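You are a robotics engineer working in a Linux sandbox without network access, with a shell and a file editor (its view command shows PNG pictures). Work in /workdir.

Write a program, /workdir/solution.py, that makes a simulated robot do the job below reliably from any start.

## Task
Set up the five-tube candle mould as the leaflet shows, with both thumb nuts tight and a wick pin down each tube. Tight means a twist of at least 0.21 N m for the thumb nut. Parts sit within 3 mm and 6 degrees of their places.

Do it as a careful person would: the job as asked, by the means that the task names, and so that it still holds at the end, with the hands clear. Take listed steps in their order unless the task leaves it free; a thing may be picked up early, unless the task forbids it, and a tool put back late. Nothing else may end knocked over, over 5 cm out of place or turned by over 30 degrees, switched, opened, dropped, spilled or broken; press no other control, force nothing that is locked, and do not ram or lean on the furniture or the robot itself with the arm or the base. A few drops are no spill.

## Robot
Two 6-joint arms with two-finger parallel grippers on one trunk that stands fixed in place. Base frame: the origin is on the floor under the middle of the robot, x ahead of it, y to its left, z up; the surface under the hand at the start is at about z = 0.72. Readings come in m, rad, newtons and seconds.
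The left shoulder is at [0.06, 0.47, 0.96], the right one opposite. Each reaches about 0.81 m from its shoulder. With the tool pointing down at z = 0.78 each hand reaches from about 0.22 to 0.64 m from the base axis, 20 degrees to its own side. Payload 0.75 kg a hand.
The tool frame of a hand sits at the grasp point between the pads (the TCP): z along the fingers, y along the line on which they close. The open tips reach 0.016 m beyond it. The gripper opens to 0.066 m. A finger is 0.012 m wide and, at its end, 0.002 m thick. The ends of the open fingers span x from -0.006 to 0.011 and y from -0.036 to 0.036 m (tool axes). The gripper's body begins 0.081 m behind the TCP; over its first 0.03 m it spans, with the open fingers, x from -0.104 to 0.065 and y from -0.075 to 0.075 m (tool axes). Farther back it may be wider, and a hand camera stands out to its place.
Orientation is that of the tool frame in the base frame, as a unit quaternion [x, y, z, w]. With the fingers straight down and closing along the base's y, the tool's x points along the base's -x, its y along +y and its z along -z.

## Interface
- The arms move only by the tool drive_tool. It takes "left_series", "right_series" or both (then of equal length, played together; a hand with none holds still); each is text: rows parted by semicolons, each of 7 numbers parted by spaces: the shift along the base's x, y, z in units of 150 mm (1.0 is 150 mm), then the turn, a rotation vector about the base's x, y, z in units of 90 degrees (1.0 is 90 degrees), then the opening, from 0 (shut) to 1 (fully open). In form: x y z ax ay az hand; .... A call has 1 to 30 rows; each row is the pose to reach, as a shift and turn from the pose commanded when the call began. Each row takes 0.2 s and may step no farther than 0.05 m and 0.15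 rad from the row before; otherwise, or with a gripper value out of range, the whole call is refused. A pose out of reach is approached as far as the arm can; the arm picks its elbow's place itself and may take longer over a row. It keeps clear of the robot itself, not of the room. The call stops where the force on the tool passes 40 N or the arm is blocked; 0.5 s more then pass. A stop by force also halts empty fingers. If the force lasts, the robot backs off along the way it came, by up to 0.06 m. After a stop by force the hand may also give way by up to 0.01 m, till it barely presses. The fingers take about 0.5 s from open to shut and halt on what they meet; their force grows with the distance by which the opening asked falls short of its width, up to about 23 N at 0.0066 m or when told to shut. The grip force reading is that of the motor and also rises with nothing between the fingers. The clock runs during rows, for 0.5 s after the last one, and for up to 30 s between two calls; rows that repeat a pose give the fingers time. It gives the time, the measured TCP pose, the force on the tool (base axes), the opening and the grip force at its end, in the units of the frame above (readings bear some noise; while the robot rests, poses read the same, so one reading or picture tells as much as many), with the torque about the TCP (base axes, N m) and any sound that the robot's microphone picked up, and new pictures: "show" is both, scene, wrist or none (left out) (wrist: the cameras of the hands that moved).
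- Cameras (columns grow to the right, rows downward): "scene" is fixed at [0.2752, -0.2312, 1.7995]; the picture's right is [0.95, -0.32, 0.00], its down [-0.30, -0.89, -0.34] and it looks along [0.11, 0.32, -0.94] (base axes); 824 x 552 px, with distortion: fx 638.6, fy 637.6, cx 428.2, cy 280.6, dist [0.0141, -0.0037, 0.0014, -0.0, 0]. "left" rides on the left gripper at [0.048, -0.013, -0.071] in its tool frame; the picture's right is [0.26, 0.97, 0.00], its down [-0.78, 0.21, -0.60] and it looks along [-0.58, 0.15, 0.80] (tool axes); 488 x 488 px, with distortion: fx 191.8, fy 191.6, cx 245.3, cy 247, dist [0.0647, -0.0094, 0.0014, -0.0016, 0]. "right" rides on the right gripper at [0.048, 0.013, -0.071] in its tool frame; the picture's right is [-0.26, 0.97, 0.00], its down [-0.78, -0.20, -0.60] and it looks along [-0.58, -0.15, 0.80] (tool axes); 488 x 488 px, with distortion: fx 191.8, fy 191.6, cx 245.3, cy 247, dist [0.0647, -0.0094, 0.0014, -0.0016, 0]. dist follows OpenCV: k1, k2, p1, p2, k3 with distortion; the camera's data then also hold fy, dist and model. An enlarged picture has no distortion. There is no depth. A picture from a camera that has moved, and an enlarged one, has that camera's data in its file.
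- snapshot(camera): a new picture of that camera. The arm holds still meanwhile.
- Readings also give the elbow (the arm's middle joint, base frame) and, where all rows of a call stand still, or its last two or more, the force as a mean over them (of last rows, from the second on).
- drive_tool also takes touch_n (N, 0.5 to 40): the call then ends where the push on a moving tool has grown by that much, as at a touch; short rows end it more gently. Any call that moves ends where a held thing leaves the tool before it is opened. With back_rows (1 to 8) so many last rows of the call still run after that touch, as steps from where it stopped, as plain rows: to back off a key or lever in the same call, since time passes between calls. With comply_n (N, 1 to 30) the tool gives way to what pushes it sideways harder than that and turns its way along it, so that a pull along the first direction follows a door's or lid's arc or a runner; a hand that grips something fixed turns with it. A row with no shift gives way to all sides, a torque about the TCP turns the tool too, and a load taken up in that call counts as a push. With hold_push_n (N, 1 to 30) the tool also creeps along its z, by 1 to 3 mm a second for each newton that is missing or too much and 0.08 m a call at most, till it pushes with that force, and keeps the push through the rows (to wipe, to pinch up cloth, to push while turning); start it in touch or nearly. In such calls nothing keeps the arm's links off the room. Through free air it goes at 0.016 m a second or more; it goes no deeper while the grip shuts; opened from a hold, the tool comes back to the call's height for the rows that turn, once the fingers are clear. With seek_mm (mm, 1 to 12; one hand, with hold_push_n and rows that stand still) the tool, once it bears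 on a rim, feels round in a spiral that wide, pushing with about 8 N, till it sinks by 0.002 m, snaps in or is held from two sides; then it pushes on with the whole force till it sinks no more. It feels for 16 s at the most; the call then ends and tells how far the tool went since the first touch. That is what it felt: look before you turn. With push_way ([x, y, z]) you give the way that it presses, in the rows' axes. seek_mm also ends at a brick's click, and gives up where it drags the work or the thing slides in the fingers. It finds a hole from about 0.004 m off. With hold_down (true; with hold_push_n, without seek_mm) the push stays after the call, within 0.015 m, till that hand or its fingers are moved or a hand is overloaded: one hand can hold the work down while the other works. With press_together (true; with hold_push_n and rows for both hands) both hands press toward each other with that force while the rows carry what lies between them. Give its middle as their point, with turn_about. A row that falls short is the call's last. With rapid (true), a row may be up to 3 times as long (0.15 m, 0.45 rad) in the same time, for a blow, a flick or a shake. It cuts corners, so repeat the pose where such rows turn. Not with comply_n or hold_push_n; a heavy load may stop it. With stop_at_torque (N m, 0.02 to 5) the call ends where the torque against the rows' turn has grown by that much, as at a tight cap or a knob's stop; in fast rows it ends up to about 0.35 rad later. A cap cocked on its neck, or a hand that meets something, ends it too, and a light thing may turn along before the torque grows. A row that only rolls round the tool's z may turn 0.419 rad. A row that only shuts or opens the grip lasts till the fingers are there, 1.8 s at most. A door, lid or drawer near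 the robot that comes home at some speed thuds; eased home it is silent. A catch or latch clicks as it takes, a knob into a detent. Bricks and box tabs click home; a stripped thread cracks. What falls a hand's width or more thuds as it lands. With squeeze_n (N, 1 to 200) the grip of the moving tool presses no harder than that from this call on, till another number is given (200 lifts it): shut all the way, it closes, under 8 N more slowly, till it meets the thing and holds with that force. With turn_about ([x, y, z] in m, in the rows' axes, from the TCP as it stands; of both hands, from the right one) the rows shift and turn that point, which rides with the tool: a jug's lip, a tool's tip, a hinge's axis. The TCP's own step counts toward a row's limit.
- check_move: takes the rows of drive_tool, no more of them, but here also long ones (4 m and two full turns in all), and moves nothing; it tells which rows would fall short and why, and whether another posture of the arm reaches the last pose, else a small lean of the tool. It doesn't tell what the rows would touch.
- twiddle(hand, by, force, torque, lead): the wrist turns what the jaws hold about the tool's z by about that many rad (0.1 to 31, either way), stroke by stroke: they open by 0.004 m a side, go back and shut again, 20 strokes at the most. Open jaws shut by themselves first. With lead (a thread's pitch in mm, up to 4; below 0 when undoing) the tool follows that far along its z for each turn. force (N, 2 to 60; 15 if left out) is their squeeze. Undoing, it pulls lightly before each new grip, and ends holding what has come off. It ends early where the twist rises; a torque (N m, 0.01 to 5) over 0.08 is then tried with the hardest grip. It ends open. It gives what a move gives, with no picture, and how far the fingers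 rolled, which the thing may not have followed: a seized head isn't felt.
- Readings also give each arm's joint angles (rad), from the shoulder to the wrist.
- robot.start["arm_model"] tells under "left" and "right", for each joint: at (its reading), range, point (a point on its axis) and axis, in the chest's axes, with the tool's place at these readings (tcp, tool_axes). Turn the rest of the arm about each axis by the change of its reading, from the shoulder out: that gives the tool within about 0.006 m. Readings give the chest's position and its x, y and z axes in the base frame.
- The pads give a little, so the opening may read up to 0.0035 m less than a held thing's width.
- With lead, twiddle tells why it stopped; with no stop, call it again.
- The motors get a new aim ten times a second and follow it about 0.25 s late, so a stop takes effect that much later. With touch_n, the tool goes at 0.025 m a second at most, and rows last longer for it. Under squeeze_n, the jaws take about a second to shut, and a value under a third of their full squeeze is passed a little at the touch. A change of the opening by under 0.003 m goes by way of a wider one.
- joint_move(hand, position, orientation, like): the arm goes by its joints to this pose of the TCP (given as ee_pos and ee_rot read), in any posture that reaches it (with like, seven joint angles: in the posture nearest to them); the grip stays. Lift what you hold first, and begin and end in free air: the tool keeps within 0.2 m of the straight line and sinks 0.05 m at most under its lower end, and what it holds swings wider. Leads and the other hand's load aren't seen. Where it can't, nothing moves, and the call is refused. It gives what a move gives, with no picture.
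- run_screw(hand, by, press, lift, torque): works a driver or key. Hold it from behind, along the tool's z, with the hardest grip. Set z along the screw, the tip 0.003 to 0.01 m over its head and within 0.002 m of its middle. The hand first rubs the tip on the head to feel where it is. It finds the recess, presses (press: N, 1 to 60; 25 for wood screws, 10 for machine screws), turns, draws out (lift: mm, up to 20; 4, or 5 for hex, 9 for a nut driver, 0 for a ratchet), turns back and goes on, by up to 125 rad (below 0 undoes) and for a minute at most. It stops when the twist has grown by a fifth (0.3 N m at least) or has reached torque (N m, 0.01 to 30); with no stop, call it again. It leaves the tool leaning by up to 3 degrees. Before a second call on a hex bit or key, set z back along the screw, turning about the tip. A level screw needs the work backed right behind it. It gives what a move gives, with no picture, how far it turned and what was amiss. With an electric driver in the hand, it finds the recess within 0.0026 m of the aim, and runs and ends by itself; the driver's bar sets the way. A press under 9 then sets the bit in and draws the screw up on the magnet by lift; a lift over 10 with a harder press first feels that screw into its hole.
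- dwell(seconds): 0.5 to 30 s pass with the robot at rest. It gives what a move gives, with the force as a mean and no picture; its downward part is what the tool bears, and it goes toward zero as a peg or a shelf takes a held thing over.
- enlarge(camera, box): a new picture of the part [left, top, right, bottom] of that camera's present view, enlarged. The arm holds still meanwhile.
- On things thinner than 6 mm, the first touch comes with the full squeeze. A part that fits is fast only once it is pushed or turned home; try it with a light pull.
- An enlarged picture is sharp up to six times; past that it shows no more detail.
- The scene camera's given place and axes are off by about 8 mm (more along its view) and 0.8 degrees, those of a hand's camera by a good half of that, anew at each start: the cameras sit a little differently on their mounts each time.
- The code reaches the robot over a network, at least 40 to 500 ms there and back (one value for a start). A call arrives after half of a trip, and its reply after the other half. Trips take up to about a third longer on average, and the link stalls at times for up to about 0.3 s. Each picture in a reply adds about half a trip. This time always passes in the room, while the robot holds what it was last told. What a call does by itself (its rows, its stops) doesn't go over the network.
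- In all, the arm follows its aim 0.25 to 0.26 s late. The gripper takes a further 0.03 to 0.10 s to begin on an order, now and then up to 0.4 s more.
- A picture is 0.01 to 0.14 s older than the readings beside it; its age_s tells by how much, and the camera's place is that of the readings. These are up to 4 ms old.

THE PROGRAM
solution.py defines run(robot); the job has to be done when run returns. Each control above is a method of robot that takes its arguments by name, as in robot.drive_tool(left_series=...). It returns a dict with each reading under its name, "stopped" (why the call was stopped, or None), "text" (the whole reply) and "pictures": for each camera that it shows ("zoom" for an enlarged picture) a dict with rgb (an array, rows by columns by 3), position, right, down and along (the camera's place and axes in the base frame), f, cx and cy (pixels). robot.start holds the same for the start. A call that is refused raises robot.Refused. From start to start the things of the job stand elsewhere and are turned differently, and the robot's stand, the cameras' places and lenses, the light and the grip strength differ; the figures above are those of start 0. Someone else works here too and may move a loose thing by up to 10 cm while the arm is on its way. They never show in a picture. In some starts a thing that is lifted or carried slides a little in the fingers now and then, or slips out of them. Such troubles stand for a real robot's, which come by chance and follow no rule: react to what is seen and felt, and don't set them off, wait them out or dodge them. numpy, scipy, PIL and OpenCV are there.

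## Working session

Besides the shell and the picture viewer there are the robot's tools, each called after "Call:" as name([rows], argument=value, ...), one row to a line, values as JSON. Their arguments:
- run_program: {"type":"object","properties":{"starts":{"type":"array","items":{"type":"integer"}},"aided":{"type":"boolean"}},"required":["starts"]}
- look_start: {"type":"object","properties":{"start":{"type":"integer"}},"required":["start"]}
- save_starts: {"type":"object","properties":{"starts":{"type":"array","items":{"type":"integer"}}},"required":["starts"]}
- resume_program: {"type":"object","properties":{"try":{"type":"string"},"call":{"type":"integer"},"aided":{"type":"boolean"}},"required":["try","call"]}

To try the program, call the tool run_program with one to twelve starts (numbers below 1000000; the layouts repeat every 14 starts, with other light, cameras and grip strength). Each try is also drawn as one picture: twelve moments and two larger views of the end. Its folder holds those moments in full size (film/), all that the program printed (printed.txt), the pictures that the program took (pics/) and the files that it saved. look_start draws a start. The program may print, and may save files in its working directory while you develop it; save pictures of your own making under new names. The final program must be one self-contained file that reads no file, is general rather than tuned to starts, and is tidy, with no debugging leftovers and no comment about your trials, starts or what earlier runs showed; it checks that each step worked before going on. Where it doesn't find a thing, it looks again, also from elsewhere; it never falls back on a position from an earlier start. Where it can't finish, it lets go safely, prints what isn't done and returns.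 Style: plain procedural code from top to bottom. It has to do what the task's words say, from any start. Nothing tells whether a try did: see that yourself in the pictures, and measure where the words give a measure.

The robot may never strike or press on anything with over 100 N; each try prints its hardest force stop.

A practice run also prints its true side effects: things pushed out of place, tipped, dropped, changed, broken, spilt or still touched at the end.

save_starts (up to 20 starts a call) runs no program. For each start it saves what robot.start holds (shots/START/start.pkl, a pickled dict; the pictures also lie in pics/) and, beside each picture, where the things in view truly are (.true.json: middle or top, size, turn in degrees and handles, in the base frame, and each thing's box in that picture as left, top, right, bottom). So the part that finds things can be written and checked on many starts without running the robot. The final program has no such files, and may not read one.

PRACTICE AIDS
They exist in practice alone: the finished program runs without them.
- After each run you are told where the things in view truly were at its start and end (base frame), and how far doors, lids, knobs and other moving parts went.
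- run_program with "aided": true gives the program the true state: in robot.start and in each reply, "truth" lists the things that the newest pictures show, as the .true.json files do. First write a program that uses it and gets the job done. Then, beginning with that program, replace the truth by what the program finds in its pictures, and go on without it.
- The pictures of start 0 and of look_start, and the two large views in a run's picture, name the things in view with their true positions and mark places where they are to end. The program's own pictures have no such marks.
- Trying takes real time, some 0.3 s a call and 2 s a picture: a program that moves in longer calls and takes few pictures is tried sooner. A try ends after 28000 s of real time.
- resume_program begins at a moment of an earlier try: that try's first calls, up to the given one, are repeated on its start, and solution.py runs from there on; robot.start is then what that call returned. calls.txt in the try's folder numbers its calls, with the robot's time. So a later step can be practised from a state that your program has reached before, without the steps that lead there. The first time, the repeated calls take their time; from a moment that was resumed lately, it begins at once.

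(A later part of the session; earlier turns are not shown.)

```bash
cd /workdir && cat src/40_robot.py src/45_move.py
```

```text
# ---------------------------------------------------------------- readings and pictures

def call(control, **arguments):
    reply = getattr(WORLD["robot"], control)(**arguments)
    WORLD["readings"].update(reply)
    return reply


def camera_pose(data):
    T = shift(*np.array(data["position"]) * 1000)
    T[:3, :3] = Rotation.from_matrix(np.c_[data["right"], data["down"], data["along"]]).as_matrix()
    return T


def read_joints(hand):
    """The motors' angles, sharpened by the finer reading of the tool's position."""
    readings = WORLD["readings"]
    q = np.delete(readings[hand + "_joint angles"], 2)
    T = shift(*np.array(readings[hand + "_ee_pos"]) * 1000)
    T[:3, :3] = Rotation.from_quat(readings[hand + "_ee_rot"]).as_matrix()
    weight = np.array([20, 20, 20, 1500, 1500, 1500])
    J = jacobian(hand, q) * weight[:, None]
    return q + np.linalg.solve(J.T @ J + 2500 ** 2 * np.eye(6), J.T @ (to_vector(inv(forward(hand, q)) @ T) * weight))


def joints(hand):
    """The calibrated joint angles."""
    return read_joints(hand) + ARM[hand]["offset"]


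def tool_pose(hand):
    return forward(hand, joints(hand))


def hand_camera(hand, read):
    arm = ARM[hand]
    return forward(hand, read + arm["offset"]) @ arm["mount"] @ arm["remount"]


def finger_gap(hand):
    return WORLD["readings"][hand + "_finger_gap"] * 1000


def set_up(robot):
    start = robot.start
    THINGS.clear()
    WORLD.clear()
    WORLD.update(robot=robot, readings=dict(start), table=720.0, scene=camera_pose(start["pictures"]["scene"]),
                 lost=[], setbacks=0, random=np.random.default_rng(0))
    chest = np.round(start["chest position"], 3) * 1000
    for hand in HANDS:
        model = start["arm_model"][hand]
        shoulder, elbow, wrist, tcp = (np.array(p) * 1000 + chest for p in
                                       (model["point"][1], model["point"][3], model["point"][5], model["tcp"]))
        upper = elbow - shoulder
        outward = turn("z", SIDE[hand] * model["at"][0])[:3, 0]
        arm = ARM[hand] = {"shoulder": shoulder, "upper": norm(upper), "fore": norm(wrist - elbow),
                           "hand": norm(tcp - wrist), "crook": np.arctan2(upper @ outward, upper[2]) - model["at"][1],
                           "offset": np.zeros(6), "remount": np.eye(4), "slack": np.zeros(6),
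                           "gap": FULL_GAP, "held": None, "parked": False}
        arm["aim"] = read_joints(hand)
        arm["mount"] = inv(forward(hand, arm["aim"])) @ camera_pose(start["pictures"][hand])


def limb(a, b, radius):
    corners = radius * np.array([(x, y, z) for x in (-1, 1) for y in (-1, 1) for z in (-1, 1)])
    return hull(np.vstack([a + corners, b + corners]))


def robot_screens(camera):
    """The parts of the robot that may hide something from a camera, as pose, solids and margin."""
    screens = []
    for hand in HANDS:
        elbow, wrist, tool = links(hand, joints(hand))
        solids = [hull(piece) for piece in hand_pieces(finger_gap(hand))]
        if camera == hand:
            screens.append((tool, solids[:4], 1.2))
        else:
            limbs = [limb(elbow[:3, 3], wrist[:3, 3], 32), limb(ARM[hand]["shoulder"], elbow[:3, 3], 36)]
            screens += [(tool, solids, 4), (np.eye(4), limbs, 4)]
    return screens


def enlarged(camera, box):
    data = call("enlarge", camera=camera, box=[int(round(v)) for v in box])["pictures"]["zoom"]
    pic = {"rgb": data["rgb"], "f": data["f"], "centre": np.array([data["cx"], data["cy"]]) - 0.5,
           "pose": WORLD["scene"], "screens": robot_screens(camera)}
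    if camera in HANDS:
        arm = ARM[camera]
        pic["read"] = inverse(camera, camera_pose(data) @ inv(arm["mount"]))
        pic["tool"] = forward(camera, pic["read"] + arm["offset"])
        pic["pose"] = hand_camera(camera, pic["read"])
    return pic


def lens_pixels(camera, points):
    """Where points lie in a camera's plain picture, and that picture's size."""
    lens = WORLD["robot"].start["pictures"][camera]
    pose = WORLD["scene"] if camera == "scene" else hand_camera(camera, read_joints(camera))
    Q = apply(inv(pose), points)
    xy = np.clip(Q[:, :2] / np.maximum(Q[:, 2:], 1.0), -1.4, 1.4)
    k1, k2 = lens.get("dist", (0, 0))[:2]
    r2 = (xy ** 2).sum(1, keepdims=True)
    return xy * (1 + k1 * r2 + k2 * r2 ** 2) * lens["f"] + [lens["cx"], lens["cy"]], np.array(lens["rgb"].shape[1::-1])


def look_at(camera, points, margin):
    """A picture enlarged as far as it still shows the points with margin mm round them."""
    around = margin * np.vstack([np.eye(3), -np.eye(3)])
    pixels, size = lens_pixels(camera, (np.reshape(points, (-1, 1, 3)) + around).reshape(-1, 3))
    pixels = np.clip(pixels, 0, size)
    half = size / 2 * np.clip((np.ptp(pixels, axis=0) / size).max(), 1 / 6, 1.0 if camera == "scene" else 0.72)
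    middle = np.clip((pixels.min(0) + pixels.max(0)) / 2, half, size - half)
    return enlarged(camera, np.r_[middle - half, middle + half])


def points_of(kind, T):
    return apply(T, outline(SHAPES[kind], np.array([0.0, 500.0, 0.0]))[:, :3])


def mosaic(camera, points, across):
    """One sharp picture of the points, joined from enlarged tiles that are brought to one exposure."""
    pixels, size = lens_pixels(camera, points)
    plain = call("snapshot", camera=camera)["pictures"][camera]["rgb"]
    span, tiles = size / across * 1.1, []
    for cell in np.unique(pixels * across // size, axis=0):
        if ((cell >= 0) & (cell < across)).all():
            corner = cell / (across - 1) * (size - span)
            left, top, right, bottom = np.r_[corner, corner + span].astype(int)
            tile = enlarged(camera, (left, top, right, bottom))
            gain = np.median(plain[top:bottom, left:right]) / max(np.median(tile["rgb"]), 1)
            tiles.append(dict(tile, rgb=cv2.convertScaleAbs(tile["rgb"], alpha=gain)))
    return joined(tiles)


def joined(tiles):
    f = np.mean([t["f"] for t in tiles])
    low = np.min([-t["centre"] * f / t["f"] for t in tiles], 0)
    high = np.max([(t["rgb"].shape[1::-1] - t["centre"]) * f / t["f"] for t in tiles], 0)
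    size = tuple(int(v) for v in high - low)
    rgb = np.zeros(size[::-1] + (3,), np.uint8)
    for t in tiles:
        M = np.c_[np.eye(2) * f / t["f"], -t["centre"] * f / t["f"] - low]
        covered = cv2.warpAffine(np.ones(t["rgb"].shape[:2], np.uint8), M, size, flags=cv2.INTER_NEAREST) > 0
        rgb[covered] = cv2.warpAffine(t["rgb"], M, size, flags=cv2.INTER_CUBIC, borderMode=cv2.BORDER_REPLICATE)[covered]
    return dict(tiles[-1], rgb=rgb, f=f, centre=-low)


# ---------------------------------------------------------------- moving
# The joints sag under the arm's weight and stick within a band about their command. Each arm keeps
# "aim", the motor angles it should now have, and "slack", the side of that band each joint is on.

def droop(hand, q):
    """How far each joint's command must lead against gravity, and half the width of its friction band."""
    elbow, wrist, tool = links(hand, np.vstack([q, q + 1e-4 * np.eye(6)]))
    energy = 9.81e-3 * (0.9 * elbow[:, 2, 3] + 0.41 * wrist[:, 2, 3] + 0.75 * (tool @ [-20, 0, -110, 1])[:, 2])
    load = (energy[1:] - energy[0]) / 1e-4
    return (np.array([0, 2.5 * load[1] - 2, -10.5, 12 * load[3], 11 * load[4], 0]) / 1000,
            np.array([4, 2.5 + 1.25 * abs(load[1]), 5.2, 1.2, 0.8, 3]) / 1000)


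def aimed_pose(hand):
    return forward(hand, ARM[hand]["aim"] + ARM[hand]["offset"])


def take_bearings(hand):
    """Reckon the next move from where the arm is read to be."""
    ARM[hand]["aim"] = read_joints(hand)


def drive(hand, path, **options):
    """Run through a series of joint angles. Gives why the robot stopped short, or None."""
    arm = ARM[hand]
    commands = []
    for q in np.vstack([arm["aim"], path - arm["offset"]]):
        arm["slack"] = np.clip(arm["slack"] + (q - arm["aim"]) / 0.0005, -1, 1)
        arm["aim"] = q
        lead, band = droop(hand, q)
        commands.append(forward(hand, q + lead + arm["slack"] * band))
    for first in range(0, len(path), 30):
        origin, rows = commands[first], []
        for T in commands[first + 1:first + 31]:
            row = np.r_[(T - origin)[:3, 3] / 150, to_vector(T @ inv(origin))[3:] / (np.pi / 2), arm["gap"] / FULL_GAP]
            rows.append(" ".join("%.6f" % v for v in row))
        stopped = call("drive_tool", **{hand + "_series": "; ".join(rows)}, **options)["stopped"]
        if arm["held"] and finger_gap(hand) < 4:
            thing, arm["held"] = arm["held"], None
            forget(thing)
            raise Trouble("the %s has left the fingers" % thing["kind"])
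        if stopped:
            take_bearings(hand)
            return stopped
    return None


def eased(rows):
    """Fractions of a way that would take so many rows at full pace, with a gentle start and end."""
    n = int(np.ceil(rows + 1e-6))
    steps = np.r_[0.4, np.ones(n - 1), 0.5, 0.15] if n > 1 else np.ones(1)
    return np.cumsum(steps) / steps.sum()


def slide(hand, goal, pace, **options):
    """Move the tool in a straight line, pace mm a row."""
    start = aimed_pose(hand)
    way = to_vector(inv(start) @ goal)
    poses = [start @ to_pose(way * s) for s in eased(max(norm(way[:3]) / pace, norm(way[3:]) / 0.08))]
    return drive(hand, inverse(hand, np.array(poses)), **options)


def go(hand, goal, pace=25):
    """A straight move through free air."""
    for _ in range(2):
        take_bearings(hand)
        stopped = slide(hand, goal, pace)
        if stopped:
            raise Trouble("the %s arm was stopped: %s" % (hand, stopped))
        if norm((goal - tool_pose(hand))[:3, 3]) < 9:
            return
    raise Trouble("the %s arm is held back" % hand)


def level_miss(tool, goal, points):
    return (apply(goal, points) - apply(tool, points))[:, :2]


def height_over(hand, goal, points):
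    return (apply(tool_pose(hand), points) - apply(goal, points))[:, 2].mean()


def wrist_turn(hand, q, points, wanted):
    """The turn of the wrist joints alone that moves points of the tool sideways as wanted."""
    J = np.array([level_miss(forward(hand, q), T, points).ravel() for T in forward(hand, q + 1e-4 * np.eye(6)[3:])]) / 1e-4
    return np.r_[0, 0, 0, np.linalg.solve(J @ J.T + np.diag([400, 400, 4000]), J @ np.ravel(wanted))]


def step_down(hand, goal, points, height, within):
    """Sink to a height over the goal while the wrist, whose joints stick least, keeps points of the tool in line."""
    take_bearings(hand)
    q = joints(hand)
    miss = level_miss(forward(hand, q), goal, points)
    if norm(miss, axis=1).max() > within:
        q += 0.85 * wrist_turn(hand, q, points, miss)
    tool = forward(hand, q)
    drop = (apply(tool, points) - apply(goal, points))[:, 2].mean() - height
    return slide(hand, shift(z=0 if -2.4 < drop < 0.7 else -drop) @ tool, 4)


def way_out(tool):
    """Upward within the plane between the fingers, for each tool pose."""
    way = UP - tool[..., 2:3, 1] * tool[..., :3, 1]
    return way / norm(way, axis=-1, keepdims=True)


def line_up(hand, goal, points, height, within, way=UP):
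    """Come down to a height over the goal, with points of the tool straight over their places."""
    for back in (10, 5):
        go(hand, shift(*UP * height + way * back) @ goal, 8)
        if norm(level_miss(tool_pose(hand), goal, points).mean(0)) < 1.8:
            break
    for i in range(30):
        miss = norm(level_miss(tool_pose(hand), goal, points), axis=1).max()
        above = height_over(hand, goal, points) - height
        if miss < within * (1 + i / 10) and above < 1.2 + i / 15:
            return
        step_down(hand, goal, points, height + np.clip(above, 0, min(miss, 2)) * (i < 4), 0.8 * within)
    raise Trouble("the %s hand does not get to its place" % hand)


def wiggle(hand, points, radius):
    """Move points of the tool once round a small circle; the second of two lags, so that the part also swivels."""
    take_bearings(hand)
    q = joints(hand)
    path = []
    for i, size in enumerate(radius * np.r_[0.5, np.ones(9), 0.5, 0]):
        angles = i * np.pi / 4 + radius * (1 + np.arange(len(points)))
        path.append(q + wrist_turn(hand, q, points, size * np.c_[np.cos(angles), np.sin(angles)]))
    return drive(hand, np.array(path))


def lower(hand, goal, points, free=(0, 0)):
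    """Ease down to the goal, faster between the free heights, and wiggle where the part catches.

    The soft arm presses with about 1 N for each mm that it is bent. Gives the height reached.
    """
    height, bent, radius = height_over(hand, goal, points), 0.0, 1.5
    while height > -8 and (bent < 4 or height > 2.2 and radius < 5):
        if bent < 4:
            step = 12 if free[0] + 12 < height < free[1] and bent < 1.5 else min(4, 6 - bent)
            stopped = step_down(hand, goal, points, height - step, 0.7 if bent < 1.5 else np.inf)
        else:
            step, stopped = 0, wiggle(hand, points, radius)
            radius += 0.7
        sunk = height - height_over(hand, goal, points)
        height, bent = height - sunk, max(bent + step - sunk, 0)
        if sunk > 2.5:
            bent, radius = min(bent, max(step - sunk, 0)), 1.5
        if stopped:
            break
    return height


def grip(hand, gap, **options):
    """Set the fingers' opening, and give the opening that they reach."""
    arm = ARM[hand]
    arm["gap"] = min(gap, FULL_GAP)
    drive(hand, np.tile(arm["aim"] + arm["offset"], (2, 1)), **options)
    return finger_gap(hand)


def lowest(poses, gap, load=()):
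    """Height over the table of the lowest point of a hand and its load, for each tool pose."""
    points = np.vstack(hand_pieces(gap) + [np.reshape(load, (-1, 3))])
    return (poses[..., 2, :3] @ points.T).min(-1) + poses[..., 2, 3] - WORLD["table"]


def raised(poses, gap, load=()):
    """The tool poses, lifted as far as needed to pass over everything on the table."""
    return shift(z=np.maximum(CLEAR_HEIGHT - lowest(poses, gap, load), 0)) @ poses


def load_points(hand):
    held = ARM[hand]["held"]
    return points_of(held["kind"], held["in_hand"]) if held else ()


def rise(hand):
    if ARM[hand]["gap"] == 0 and not ARM[hand]["held"]:
        grip(hand, finger_gap(hand) + 10)
    now = tool_pose(hand)
    goal = raised(now, ARM[hand]["gap"], load_points(hand))
    if goal[2, 3] > now[2, 3] + 6:
        go(hand, goal)


def travel(hand, goal):
    """Rise clear, and swing to the goal or to the clear pose straight above it."""
    ARM[hand]["parked"] = False
    rise(hand)
    take_bearings(hand)
    gap, load = ARM[hand]["gap"], load_points(hand)
    start, end = joints(hand), inverse(hand, raised(goal, gap, load))
    path = inverse(hand, raised(forward(hand, np.linspace(start, end, 60)), gap, load))
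    path = np.vstack([start, np.clip(path, JOINT_LOW + ARM[hand]["offset"], JOINT_HIGH + ARM[hand]["offset"])])
    poses = forward(hand, path)
    steps = np.array([to_vector(D) for D in inv(poses[:-1]) @ poses[1:]])
    rows = np.r_[0, np.cumsum(np.maximum(norm(steps[:, :3], axis=1) / 28, norm(steps[:, 3:], axis=1) / 0.1))]
    at = eased(rows[-1]) * rows[-1]
    stopped = drive(hand, np.array([np.interp(at, rows, angles) for angles in path.T]).T)
    if stopped:
        raise Trouble("the %s arm was stopped: %s" % (hand, stopped))


def park(hand):
    """Fold the arm in, out of the scene camera's way; a loaded hand stays over the table."""
    if not ARM[hand]["parked"]:
        if ARM[hand]["held"]:
            travel(hand, shift(280, -400 * SIDE[hand], 950) @ DOWN)
        else:
            travel(hand, shift(60, -200 * SIDE[hand], 1000) @ turn("z", SIDE[hand] * np.pi / 2) @ DOWN)
        ARM[hand]["parked"] = True
```

```bash
cd /workdir && cat src/50_find.py src/60_calibrate.py
```

```text
# ---------------------------------------------------------------- finding things on the table

COUNT = {"base": 1, "trough": 1, "bar": 1, "rack": 1, "block": 1, "cup": 4, "seal": 5, "nut": 2, "tube": 5, "pin": 5}

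# Range of hue (degrees) and of saturation by which a kind of thing is known.
COLOURS = {"base": (170, 300, 0.0, 0.6), "trough": (80, 175, 0.07, 1), "bar": (255, 335, 0.05, 1),
           "rack": (10, 70, 0.0, 1), "block": (10, 70, 0.0, 1), "cup": (0, 45, 0.0, 1), "seal": (335, 375, 0.4, 1),
           "pin": (195, 250, 0.2, 1), "nut": (34, 75, 0.0, 1), "tube": (0, 360, 0.0, 0.3)}

# The ways a thing can rest: its pose over a point of the table, and the height of its clearest edges.
RESTS = {kind: [(np.eye(4), height)] for kind, height in (
    ("base", 16), ("trough", 22), ("bar", 22), ("rack", 20), ("block", 50), ("cup", 35), ("seal", 30), ("nut", 14),
    ("tube", 80))}
RESTS["pin"] = [(shift(z=4), 126)]


def colour_mask(rgb, kind):
    low, high, pale, strong = COLOURS[kind]
    hue, saturation, value = cv2.split(cv2.cvtColor(rgb.astype("f4") / 255, cv2.COLOR_RGB2HSV))
    tinted = ((hue - low) % 360 <= high - low) & (saturation >= pale) & (saturation <= strong) & (value > 0.02)
    washed_out = (value > 0.93) & (saturation < 0.1) & (kind in ("bar", "nut", "rack", "block"))
    return tinted | washed_out | (value < 0.6) & (saturation < 0.1) & (value > 0.02) & (kind == "base")


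def top_view(pic, z, step):
    """The picture laid onto a level plane (rows along x, columns along y), and the points of its pixels."""
    x, y = np.meshgrid(np.arange(130, 880, step), np.arange(-600, 680, step), indexing="ij")
    points = np.dstack([x, y, np.full(x.shape, z)])
    pixel = norm(points[len(x) // 2].mean(0) - pic["pose"][:3, 3]) / pic["f"]
    smooth = cv2.GaussianBlur(pic["rgb"], (0, 0), max(0.3, 0.35 * step / pixel))
    return cv2.remap(smooth, project(pic, points).astype("f4"), None, cv2.INTER_LINEAR), points


def candidates(pic, kind, rest, height, known, n):
    """The n likeliest poses of a thing that rests in the given way, by edges that no known thing explains."""
    form, z = SHAPES[kind], WORLD["table"] + height
    step = 2.5 if COUNT[kind] == 1 else 1.0
    view, points = top_view(pic, z, step)
    field = edge_directions(view, 0.7)
    for thing in known:
        edges = visible_edges(pic, SHAPES[thing["kind"]], thing["pose"])
        ends = np.stack([apply(thing["pose"], edges[:, :3] + s * edges[:, 3:]) for s in (-2, 2)], 1)
        cells = (onto_plane(pic, project(pic, ends), z) - points[0, 0])[..., 1::-1] / step
        cv2.polylines(field, list(cells.round().astype("i4")), False, (0, 0), 2)
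    edges = outline(form, apply(inv(rest), [0, 0, 1000.0]) + 0.01)
    edges = edges[np.abs(apply(rest, edges[:, :3])[:, 2] - height) < 5.5]
    half = int(np.abs(apply(rest, edges[:, :3])[:, :2]).max() * 1.25 / step) + 2
    if COUNT[kind] == 1:
        yaws = np.arange(90) * (4 if kind in ("rack", "block") else 2)
    else:
        yaws = [0] if abs(rest[2, 2]) > 0.9 else np.arange(60) * 6
    colour = colour_mask(view, kind).astype("f4")
    best, best_yaw = np.full(colour.shape, -1, "f4"), np.zeros(colour.shape)
    for yaw in np.multiply(yaws, DEG):
        T = turn("z", yaw) @ rest
        cells = (apply(T, edges[:, :3])[:, :2] / step + half).round().astype("i4")
        dx, dy = (edges[:, 3:] @ T[:2, :3].T).T
        kernel = np.zeros((3, 2 * half + 1, 2 * half + 1), "f4")
        np.add.at(kernel[0], tuple(cells.T), (dx * dx - dy * dy) / len(cells))
        np.add.at(kernel[1], tuple(cells.T), -2 * dx * dy / len(cells))
        cv2.fillConvexPoly(kernel[2], cv2.convexHull(cells[:, ::-1].copy()), 1)
        share = cv2.filter2D(colour, -1, kernel[2] / kernel[2].sum())
        votes = sum(cv2.filter2D(field[..., i], -1, kernel[i]) for i in (0, 1)) * np.minimum(0.3 + 1.4 * share, 1)
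        best_yaw[votes > best] = yaw
        best = np.maximum(best, votes)
    peaks = np.argwhere((best == maximum_filter(best, 15)) & (best > 0.25))
    peaks = sorted(map(tuple, peaks), key=lambda p: -best[p])[:n]
    return [shift(*points[p][:2], WORLD["table"]) @ turn("z", best_yaw[p]) @ rest for p in peaks]


def of_kind(kind):
    return [t for t in THINGS if t["kind"] == kind]


def loose(kind=None):
    return [t for t in THINGS if t["slot"] is None and kind in (None, t["kind"])]


def forget(thing):
    THINGS[:] = besides(thing)
    WORLD["lost"].append(thing)


def besides(thing):
    return [t for t in THINGS if t is not thing]


def base_pose():
    return of_kind("base")[0]["pose"]


def mould_shape():
    return merged([(t["kind"], t["seat"]) for t in THINGS if t["slot"] is not None])


def set_base(pose):
    for thing in THINGS:
        if thing["slot"] is not None:
            thing["pose"] = pose @ thing["seat"]


def overlaps(kind, pose):
    """Whether a thing at this pose would reach into a known one."""
    points = points_of(kind, pose)
    points = np.vstack([points, (points + points.mean(0)) / 2])
    for other in THINGS:
        if {kind, other["kind"]} not in ({"tube", "rack"}, {"pin", "block"}):
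            local = apply(inv(other["pose"]), points + 3 * UP)
            if any(((local @ s[:, :3].T + s[:, 3]).max(1) < -2).sum() > 3 for s in SHAPES[other["kind"]]["solids"]):
                return True
    return False


def rest_doubt(kind, pose, across, up):
    """How far the pose of a thing that rests on the table may be off."""
    lean = 1.0 if kind == "pin" else 0.15
    spin = 8 if kind == "nut" else 1.5
    middle = shift(*points_of(kind, pose).mean(0))
    return spread(across, across, up, lean, lean, spin, inv(pose) @ middle)


def take_stock(pic):
    """Check the loose things that the picture should show, and search it for those that are missing."""
    for thing in loose():
        form, in_hand = SHAPES[thing["kind"]], any(ARM[hand]["held"] is thing for hand in HANDS)
        if not in_hand and len(visible_edges(pic, form, thing["pose"], besides(thing))) > 0.45 * len(form["edges"]):
            found = fit([pic], form, thing["pose"], rest_doubt(thing["kind"], thing["pose"], 2.5, 1.5), besides(thing), 8)
            thing["pose"] = found["pose"]
            if found["score"] < 0.48:
                forget(thing)
    for kind, count in COUNT.items():
        for rest, height in RESTS[kind]:
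            if len(of_kind(kind)) < count:
                fits = [fit([pic], SHAPES[kind], T, rest_doubt(kind, T, 2, 2.5), THINGS, 8)
                        for T in candidates(pic, kind, rest, height, THINGS, count + 7)]
                for found in sorted(fits, key=lambda f: -f["score"]):
                    plain = found["score"] > 0.48 and found["count"] > 0.3 * len(SHAPES[kind]["edges"])
                    if len(of_kind(kind)) < count and plain and not overlaps(kind, found["pose"]):
                        THINGS.append({"kind": kind, "pose": found["pose"], "slot": None})


def find_mould(pic):
    form, pose = mould_shape(), base_pose()
    doubt = spread(4, 4, 0.3, 0.05, 0.05, 1.5)
    fits = [fit([pic], form, pose, doubt, loose())]
    if fits[0]["score"] < 0.4:
        for T in candidates(pic, "base", np.eye(4), 16, loose(), 4):
            fits.append(fit([pic], form, T @ turn("z", np.pi * round(yaw_of(inv(T) @ pose) / np.pi)), doubt, loose()))
    found = max(fits, key=lambda f: f["score"])
    if found["score"] >= 0.4:
        set_base(upright(found["pose"]))


def table_points():
    x, y = np.meshgrid(np.arange(190, 780, 15), np.arange(-480, 570, 15))
    return np.c_[x.ravel(), y.ravel(), np.full(x.size, WORLD["table"] + 20)]


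def overview():
    for hand in HANDS:
        park(hand)
        if ARM[hand]["held"]:
            ARM[hand]["held"]["pose"] = tool_pose(hand) @ ARM[hand]["held"]["in_hand"]
    WORLD["overview"] = mosaic("scene", table_points(), 3)
    return WORLD["overview"]


def nearest_hand(pose):
    return min(HANDS, key=lambda hand: norm(pose[:2, 3] - ARM[hand]["shoulder"][:2]))


def look_closer(place):
    """Take stock of the table round a place with the camera of the nearer hand."""
    hand = nearest_hand(place)
    outward = np.arctan2(*(place[:2, 3] - ARM[hand]["shoulder"][:2])[::-1])
    tools = shift(*place[:2, 3], WORLD["table"]) @ turn("z", outward) @ turn("y", np.arange(0, -60, -5) * DEG) @ DOWN
    tools = raised(tools @ shift(40, 0, -270), FULL_GAP)
    park(HANDS[hand == "left"])
    rise(hand)
    ARM[hand]["gap"] = FULL_GAP
    travel(hand, tools[np.minimum(joint_room(hand, inverse(hand, tools)), 0.1).argmax()])
    take_stock(look_at(hand, place[:3, 3], 170))


def missing():
    return [kind for kind in PARTS if len(of_kind(kind)) < COUNT[kind]]


def survey():
    """Find out how things stand; what the scene camera misses is sought with the hands' cameras."""
    pic = overview()
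    find_mould(pic)
    take_stock(pic)
    last = WORLD["lost"][-1]["pose"] if WORLD["lost"] else base_pose()
    places = [shift(x, y, WORLD["table"]) for x in (300, 470, 640) for y in (-380, -130, 130, 380)]
    for place in sorted(places, key=lambda place: norm((place - last)[:2, 3])):
        if missing() and not any(ARM[hand]["held"] for hand in HANDS):
            look_closer(place)


# ---------------------------------------------------------------- calibrating on the mould base
# The unknowns are the base's place and turn, and for each arm six joint offsets and the camera's seat.

ARM_SPREAD = np.r_[np.array([1.2, 0.5, 0.8, 3, 0.8, 3]) * DEG, 5, 5, 5, np.full(3, 0.35 * DEG)]


def calibration_views(hand, base, n):
    """Joint angles, well above the table, from which the hand's camera sees the base in the most varied ways."""
    q = np.random.default_rng(0).uniform(JOINT_LOW + 0.1, JOINT_HIGH - 0.1, (150000, 6))
    tool = forward(hand, q)
    seen = (inv(tool @ ARM[hand]["mount"]) @ base @ [0, 0, 30, 1])[:, :3]
    height = lowest(tool, FULL_GAP)
    usable = ((height > CLEAR_HEIGHT + 25) & (height < 300) & (tool[:, 0, 3] > 210) & (tool[:, 0, 3] < 580)
              & (np.abs(tool[:, 1, 3]) < 480) & (tool[:, 2, 2] < -0.72)
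              & (np.abs(seen[:, 0]) < 0.4 * seen[:, 2]) & (np.abs(seen[:, 1] + 0.35 * seen[:, 2]) < 0.22 * seen[:, 2]))
    chosen = np.flatnonzero(usable)[:400]
    gains = []
    for i in chosen:
        J = adjoint(inv(base) @ tool[i]) @ np.c_[jacobian(hand, q[i]), np.eye(6)] * ARM_SPREAD
        J = np.c_[J, np.eye(6)[:, [0, 1, 2, 5]] * [10, 10, 10, 0.02]] * np.array([1, 1, 1, 150, 150, 150])[:, None]
        gains.append(J.T @ J * (800 / norm(seen[i])) ** 2)
    known, views = np.eye(16), []
    for _ in range(min(n, len(gains))):
        best = np.linalg.slogdet(known + gains)[1].argmax()
        known = known + gains[best]
        gains[best] = gains[best] * 0
        views.append(q[chosen[best]])
    return sorted(views, key=lambda view: view[5])


def solve_calibration(sightings, base):
    """Set the arms' calibration from sightings of the base and the fingertips, and give the base's pose."""
    scale = np.r_[15, 15, 8, 2 * DEG, ARM_SPREAD, ARM_SPREAD]
    terms = []
    for hand, what, pic, found in sightings:
        in_camera = inv(pic["pose"]) @ found["pose"]
        cov = inv(found["info"] + 1e-6 * np.eye(6)) + spread(0.25, 0.25, 0.25, 0.06, 0.06, 0.06, inv(in_camera))
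        terms.append((hand, what, pic["read"], in_camera, inv(np.linalg.cholesky(cov))))

    def adopt(x):
        x = x * scale
        for hand, part in zip(HANDS, (x[4:16], x[16:])):
            ARM[hand].update(offset=part[:6], remount=to_pose(part[6:]))
        return base @ shift(*x[:3]) @ turn("z", x[3])

    def misfit(x):
        pose, rows = adopt(x), [x]
        for hand, what, read, in_camera, weight in terms:
            arm = ARM[hand]
            camera = inv(pose) @ hand_camera(hand, read) if what == "base" else arm["mount"] @ arm["remount"]
            miss = weight @ to_vector(camera @ in_camera)
            rows.append(miss / (1 + miss @ miss / 40) ** 0.25)
        return np.concatenate(rows)

    return adopt(least_squares(misfit, np.zeros(len(scale)), method="lm", ftol=1e-4).x)


def calibrate():
    """Find the base, then learn from views of it where the hands and the three cameras truly are."""
    pic = overview()
    guesses = candidates(pic, "base", np.eye(4), 16, [], 4)
    fits = [fit([pic], SHAPES["base"], T, spread(5, 5, 12, 1, 1, 1.5)) for T in guesses]
    if not fits or max(f["score"] for f in fits) < 0.45:
        raise Trouble("the mould base is not in sight")
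    best = np.argmax([f["score"] for f in fits])
    first = base = guesses[best]
    sightings = []
    for hand in HANDS:
        ARM[hand]["gap"], good = 50.0, 0
        for q in calibration_views(hand, base, 7):
            travel(hand, forward(hand, q))
            pic = look_at(hand, points_of("base", base), 40 if good < 2 else 20)
            doubt = spread(10, 10, 10, 3, 3, 3, inv(base) @ pic["pose"]) * (1 if good < 2 else 0.4)
            found = fit([pic], SHAPES["base"], base, doubt, draws=60)
            if found["score"] > 0.42:
                sightings.append((hand, "base", pic, found))
                good += 1
            if sum(s[:2] == (hand, "tips") for s in sightings) < 3:
                tips = fingertips(finger_gap(hand))
                pic = dict(look_at(hand, apply(tool_pose(hand), tips["edges"][:, :3]), 5), screens=[])
                found = fit([pic], tips, pic["tool"], spread(5, 5, 5, 0.4, 0.4, 0.4), draws=40)
                if found["score"] > 0.55:
                    sightings.append((hand, "tips", pic, found))
            base = solve_calibration(sightings, first)
        park(hand)
        if good < 4:
            raise Trouble("the %s hand's camera can't make out the mould base" % hand)
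    pic = look_at("scene", points_of("base", base), 40)
    found = fit([pic], SHAPES["base"], base, spread(12, 12, 12, 1, 1, 1), draws=60)
    before, after = (onto_plane(pic, project(pic, points_of("base", f["pose"])), base[2, 3]) for f in (fits[best], found))
    if np.median(norm(after - before, axis=1)) > 2:
        raise Trouble("the mould base has been moved")
    WORLD["table"] = base[2, 3]
    WORLD["scene"] = base @ inv(found["pose"]) @ WORLD["scene"]
    THINGS.append({"kind": "base", "pose": base, "slot": 0, "seat": np.eye(4)})
```

```bash
cd /workdir && cat src/70_plan.py
```

```text
# ---------------------------------------------------------------- planning how to take and set a part
# For each part: where along the base it goes and at what height, how far it slides into its seat and how
# well it must be lined up for that, its width between the fingers, and the height at which the pads take it.

PARTS = {
    "seal": {"slots": SOCKETS, "seat": 10, "depth": 7, "play": 0.5, "width": 26, "hold": 15.5},
    "tube": {"slots": SOCKETS, "seat": 28, "depth": 12, "play": 0.5, "width": 24, "hold": 62},
    "trough": {"slots": (0,), "seat": 102.6, "depth": 45.5, "play": 0.7, "width": 48, "hold": 11},
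    "bar": {"slots": (0,), "seat": 112.6, "depth": 35.5, "play": 0.7, "width": 18, "hold": 17},
    "nut": {"slots": POSTS, "seat": 134.6, "depth": 5.5, "play": 0.5, "width": 27.5, "hold": 9.5},
    "pin": {"slots": SOCKETS, "seat": 28.6, "depth": 106, "play": 0.9, "width": 13, "hold": 114},
}
THREAD, PITCH, TIGHT = 8.0, 1.25, 0.21
PAD = np.array([3.0, 0.0, 10.0])
TAKE_ROOM, LEAVE_ROOM = 14, 7
STAND_EDGE = (192, 846)  # x and z of the front edge of the robot's own stand, with a margin


def slot_pose(kind, slot):
    return base_pose() @ shift(slot, 0, PARTS[kind]["seat"])


def grasps(kind):
    """Tool poses in the part's frame that take it, and how awkward each is. A pin's tip has to stay in view."""
    if COUNT[kind] == 1:
        rolls = range(-32, 33, 8) if kind == "bar" else range(-12, 13, 4)
        ways = [(x, 0, tilt, roll) for x in range(-80, 81, 20) for tilt in range(-42, 43, 7) for roll in rolls]
    else:
        tilts = range(-48, 7, 3) if kind == "pin" else range(-56, 57, 4)
        ways = [(0, higher, tilt, 0) for tilt in tilts for higher in ((0, 9) if kind in ("seal", "tube") else (0,))]
    x, higher, tilt, roll = np.array(ways, float).T
    height = PARTS[kind]["hold"] + higher + np.abs(tilt) / 30 + np.abs(roll) / 4 * (kind == "trough")
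    poses = shift(x, 0, height) @ turn("x", roll * DEG) @ turn("y", tilt * DEG) @ DOWN @ shift(*-PAD)
    return poses, (x / (18 if kind == "bar" else 12)) ** 2 + higher + (tilt / 20) ** 2 + np.abs(roll) / 4


def spins(kind):
    return turn("z", np.arange(0, 360, 180 if COUNT[kind] == 1 else 10) * DEG)


def clearance(hand, tool, gap, things):
    """The gap between the hand or forearm at each tool pose and the things on the table."""
    pieces = hand_pieces(gap)
    solids, corners = [hull(piece) for piece in pieces], np.vstack(pieces)
    points = np.vstack([points_of(t["kind"], t["pose"]) for t in things])
    points = points[np.unique(points // 3, axis=0, return_index=True)[1]]
    points = points[points[:, 2] > WORLD["table"] + 5]
    tall = points[points[:, 2] > WORLD["table"] + 100]
    elbows, wrists, _ = links(hand, inverse(hand, tool))
    gaps = []
    for T, elbow, wrist in zip(tool, elbows[:, :3, 3], wrists[:, :3, 3]):
        local = apply(inv(T), points)
        local = local[(np.abs(local - [-19, 0, -92]) < [105, 95, 128]).all(1)]
        gap = min((local @ s[:, :3].T + s[:, 3]).max(1).min(initial=20) for s in solids)
        along = np.clip((tall - wrist) @ (elbow - wrist) / norm(elbow - wrist) ** 2, 0, 1)
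        forearm = norm(tall - wrist - np.outer(along, elbow - wrist), axis=1).min() - 45
        body = apply(T, corners[corners[:, 2] < -65]) - [0, 0, WORLD["table"]]
        leaflet = (max(660, T[0, 3] + 20) + 0.7 * body[:, 2] - body[:, 0]).min()
        stand = (apply(T, corners)[:, ::2] - STAND_EDGE).max(1).min()
        gaps.append(min(gap, forearm, leaflet, stand, (body[:, 2].min() - 12) / 3))
    return np.array(gaps)


def pose_costs(hand, tool, kind, grasp, room, things, spare=1.0):
    """How bad each tool pose is for reach and clearance; infinite where it leaves less than spare mm.

    After repeated setbacks the costs are stirred, so that another way gets tried.
    """
    gap = PARTS[kind]["width"] + room
    high = raised(tool, gap, points_of(kind, inv(grasp)))
    q, q_high = inverse(hand, tool), inverse(hand, shift(z=10) @ high)
    reach = np.minimum(joint_room(hand, q), joint_room(hand, q_high))
    usable = (reach > 0.03 * spare) & (np.abs(q - q_high).max(1) < 1.5) & (lowest(tool, gap) > spare)
    costs = np.full(len(tool), np.inf)
    if usable.any():
        free = clearance(hand, tool[usable], gap, things)
        if np.abs(tool[:, 2, 1]).max() > 0.1:
            free = np.minimum(free, clearance(hand, (shift(*22 * way_out(tool).T) @ tool)[usable], gap, things))
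        cramped = np.maximum(9 - free, 0) ** 2 / 6 + 8 * np.maximum(0.25 - reach[usable], 0)
        costs[usable] = np.where(free > spare, cramped + 0.1 * np.abs(q[usable][:, [3, 5]]).sum(1), np.inf)
    return costs + max(WORLD["setbacks"] - 1, 0) * WORLD["random"].uniform(0, 2, len(costs))


def plan(kind, source, target, things):
    """The best way for one hand to carry a part from one pose to another among these things."""
    best = {"cost": np.inf}
    poses, awkward = grasps(kind)
    for i in np.argsort(awkward):
        for hand in HANDS:
            if awkward[i] < best["cost"]:
                take, leave = source @ spins(kind) @ poses[i], target @ spins(kind) @ poses[i]
                if (joint_room(hand, inverse(hand, leave)) > 0).any():
                    taking = pose_costs(hand, take, kind, poses[i], TAKE_ROOM, things)
                    if awkward[i] + taking.min() < best["cost"]:
                        leaving = pose_costs(hand, shift(z=3) @ leave, kind, poses[i], LEAVE_ROOM, things)
                        cost = awkward[i] + taking.min() + leaving.min()
                        if cost < best["cost"]:
                            best = {"cost": cost, "hand": hand, "take": take[taking.argmin()]}
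    return best


def leave_pose(hand, target):
    """The best tool pose that sets the held part at the target, as it now lies in the fingers, or None."""
    thing = ARM[hand]["held"]
    grasp = inv(thing["in_hand"])
    tools = target @ spins(thing["kind"]) @ grasp
    costs = pose_costs(hand, shift(z=3) @ tools, thing["kind"], grasp, LEAVE_ROOM, besides(thing), -1.5)
    return tools[costs.argmin()] if costs.min() < np.inf else None


def plan_strokes(slot):
    """The hand, its grasp, and the angles from and to which it can best turn a nut on its post."""
    best = (-np.inf,)
    for hand in HANDS:
        for grasp, awkward in zip(*grasps("nut")):
            grasp = shift(z=0.5) @ grasp @ shift(x=PAD[0])
            tools = slot_pose("nut", slot) @ spins("nut") @ grasp
            usable = pose_costs(hand, shift(z=4) @ tools, "nut", grasp, TAKE_ROOM, [t for t in THINGS if t["kind"] != "nut"]) < np.inf
            q = inverse(hand, tools)
            onward = usable & np.roll(usable, -1) & (np.abs(np.roll(q, -1, 0) - q).max(1) < 0.45)
            for first in np.flatnonzero(onward):
                steps = min(np.roll(onward, -first).argmin(), 28)
                if steps / (1 + awkward / 4) > best[0]:
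                    best = (steps / (1 + awkward / 4), hand, grasp, (first + steps) * 10 * DEG, first * 10 * DEG)
    if len(best) == 1:
        raise Trouble("no hand can turn the nut")
    return best[1:]


def free_spots(thing, hands, n):
    """Poses on bare table, well clear of other things, that the given hands reach most easily."""
    kind, step = thing["kind"], 5.0
    view, points = top_view(WORLD["overview"], WORLD["table"], step)
    inside = (points[..., 0] > 205) & (points[..., 0] < 630) & (np.abs(points[..., 1] - 40) < 460)
    tint = np.diff(np.log(view + 4.0), axis=2)
    bare = inside & (norm(tint - np.median(tint[inside], 0), axis=2) < 0.2) & (view.max(2) > 15)
    low, tall = bare.astype("u1"), np.ones(bare.shape, "u1")
    for other in besides(thing):
        corners = points_of(other["kind"], other["pose"])
        cells = cv2.convexHull(((corners - points[0, 0])[:, 1::-1] / step).round().astype("i4"))
        cv2.fillConvexPoly(tall if corners[:, 2].max() > WORLD["table"] + 60 else low, cells, 0)
    low, tall = (cv2.distanceTransform(mask, cv2.DIST_L2, 5) * step for mask in (low, tall))
    far = sum(np.maximum(np.abs(norm(points[..., :2] - ARM[hand]["shoulder"][:2], axis=2) - 410) - 110, 0) for hand in hands)
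    spots = []
    for yaw in np.arange(0, 180, 15 if COUNT[kind] == 1 else 180) * DEG:
        footprint = np.zeros((61, 61), "u1")
        cells = (points_of(kind, turn("z", yaw))[:, 1::-1] / step + 30).round().astype("i4")
        cv2.fillConvexPoly(footprint, cv2.convexHull(cells), 1)
        to_low, to_tall = cv2.erode(low, footprint), cv2.erode(tall, footprint)
        merit = np.minimum(to_low, 45) + np.minimum(to_tall, 60) + np.minimum(tall, 115) - far / 2
        merit = np.where(np.minimum(to_low, to_tall) >= 20, merit - norm(points - thing["pose"][:3, 3], axis=2) / 50, -1e3)
        for cell in map(tuple, np.argwhere((merit == maximum_filter(merit, 9)) & (merit > -1e3))):
            spots.append((merit[cell], shift(*points[cell]) @ turn("z", yaw)))
    return [pose for _, pose in sorted(spots, key=lambda spot: -spot[0])[:n]]


def open_slots(kind):
    taken = [t["slot"] for t in of_kind(kind)]
    return sorted((s for s in PARTS[kind]["slots"] if s not in taken), key=lambda s: slot_pose(kind, s)[1, 3])


def plan_halt(thing, target, later=()):
    """The best way to set a part down so that it can be taken from there to the target.

    A pin can't stand on the table, so it halts in another hole of the bar.
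    """
    kind, best = thing["kind"], {"cost": np.inf}
    if kind == "pin":
        halts = [(slot_pose("pin", slot), slot) for slot in open_slots("pin")]
    else:
        halts = [(spot, None) for spot in free_spots(thing, {nearest_hand(thing["pose"]), nearest_hand(target)}, 8)]
    for spot, slot in halts:
        onward = plan(kind, spot, target, besides(thing) + list(later))["cost"]
        if onward < best["cost"]:
            first = plan(kind, thing["pose"], spot, besides(thing))
            if first["cost"] + onward < best["cost"]:
                best = dict(first, cost=first["cost"] + onward, spot=spot, slot=slot)
    return best


def in_the_way(thing):
    """The loose parts without which a hand would get at this one."""
    kind, pose = thing["kind"], thing["pose"]
    kept, movable, blocking = [], [], []
    for other in sorted(besides(thing), key=lambda t: -norm((t["pose"] - pose)[:2, 3])):
        near = norm(points_of(other["kind"], other["pose"]) - pose[:3, 3], axis=1).min() < 230
        (movable if near and other["slot"] is None and other["kind"] in PARTS else kept).append(other)
    if plan(kind, pose, pose, kept)["cost"] < np.inf:
        for other in movable:
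            (kept if plan(kind, pose, pose, kept + [other])["cost"] < np.inf else blocking).append(other)
    return blocking


def plan_drag(nut):
    """A pin, the way to take it, and the tool poses in which it hooks the nut and draws it to where a hand gets at it."""
    crowd = np.vstack([points_of(t["kind"], t["pose"]) for t in besides(nut)])[:, :2]
    for length in (60, 90, 120, 160):
        best = (np.inf,)
        for angle in np.arange(0, 360, 15) * DEG:
            steps = np.linspace(0, length, 8)
            path = shift(steps * np.cos(angle), steps * np.sin(angle)) @ upright(nut["pose"])
            if norm(crowd - path[1:, None, :2, 3], axis=2).min() < 22 or path[-1, 0, 3] > max(path[0, 0, 3] + 20, 640):
                continue
            onward = plan("nut", path[-1], path[-1], besides(nut))["cost"]
            for pin in loose("pin") if onward < min(best[0], 16) else ():
                way = plan("pin", pin["pose"], path[0], besides(pin))
                if way["cost"] < np.inf:
                    grasp = inv(pin["pose"]) @ way["take"]
                    tools = shift(z=3) @ path[:, None] @ spins("pin") @ grasp
                    costs = np.max([pose_costs(way["hand"], row, "pin", grasp, 0, besides(pin)) for row in tools], 0)
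                    if onward + way["cost"] + costs.min() < best[0]:
                        best = (onward + way["cost"] + costs.min(), pin, way, tools[[0, -1], costs.argmin()])
        if len(best) > 1:
            return best[1:]
    raise Trouble("no hand gets at the nut")
```

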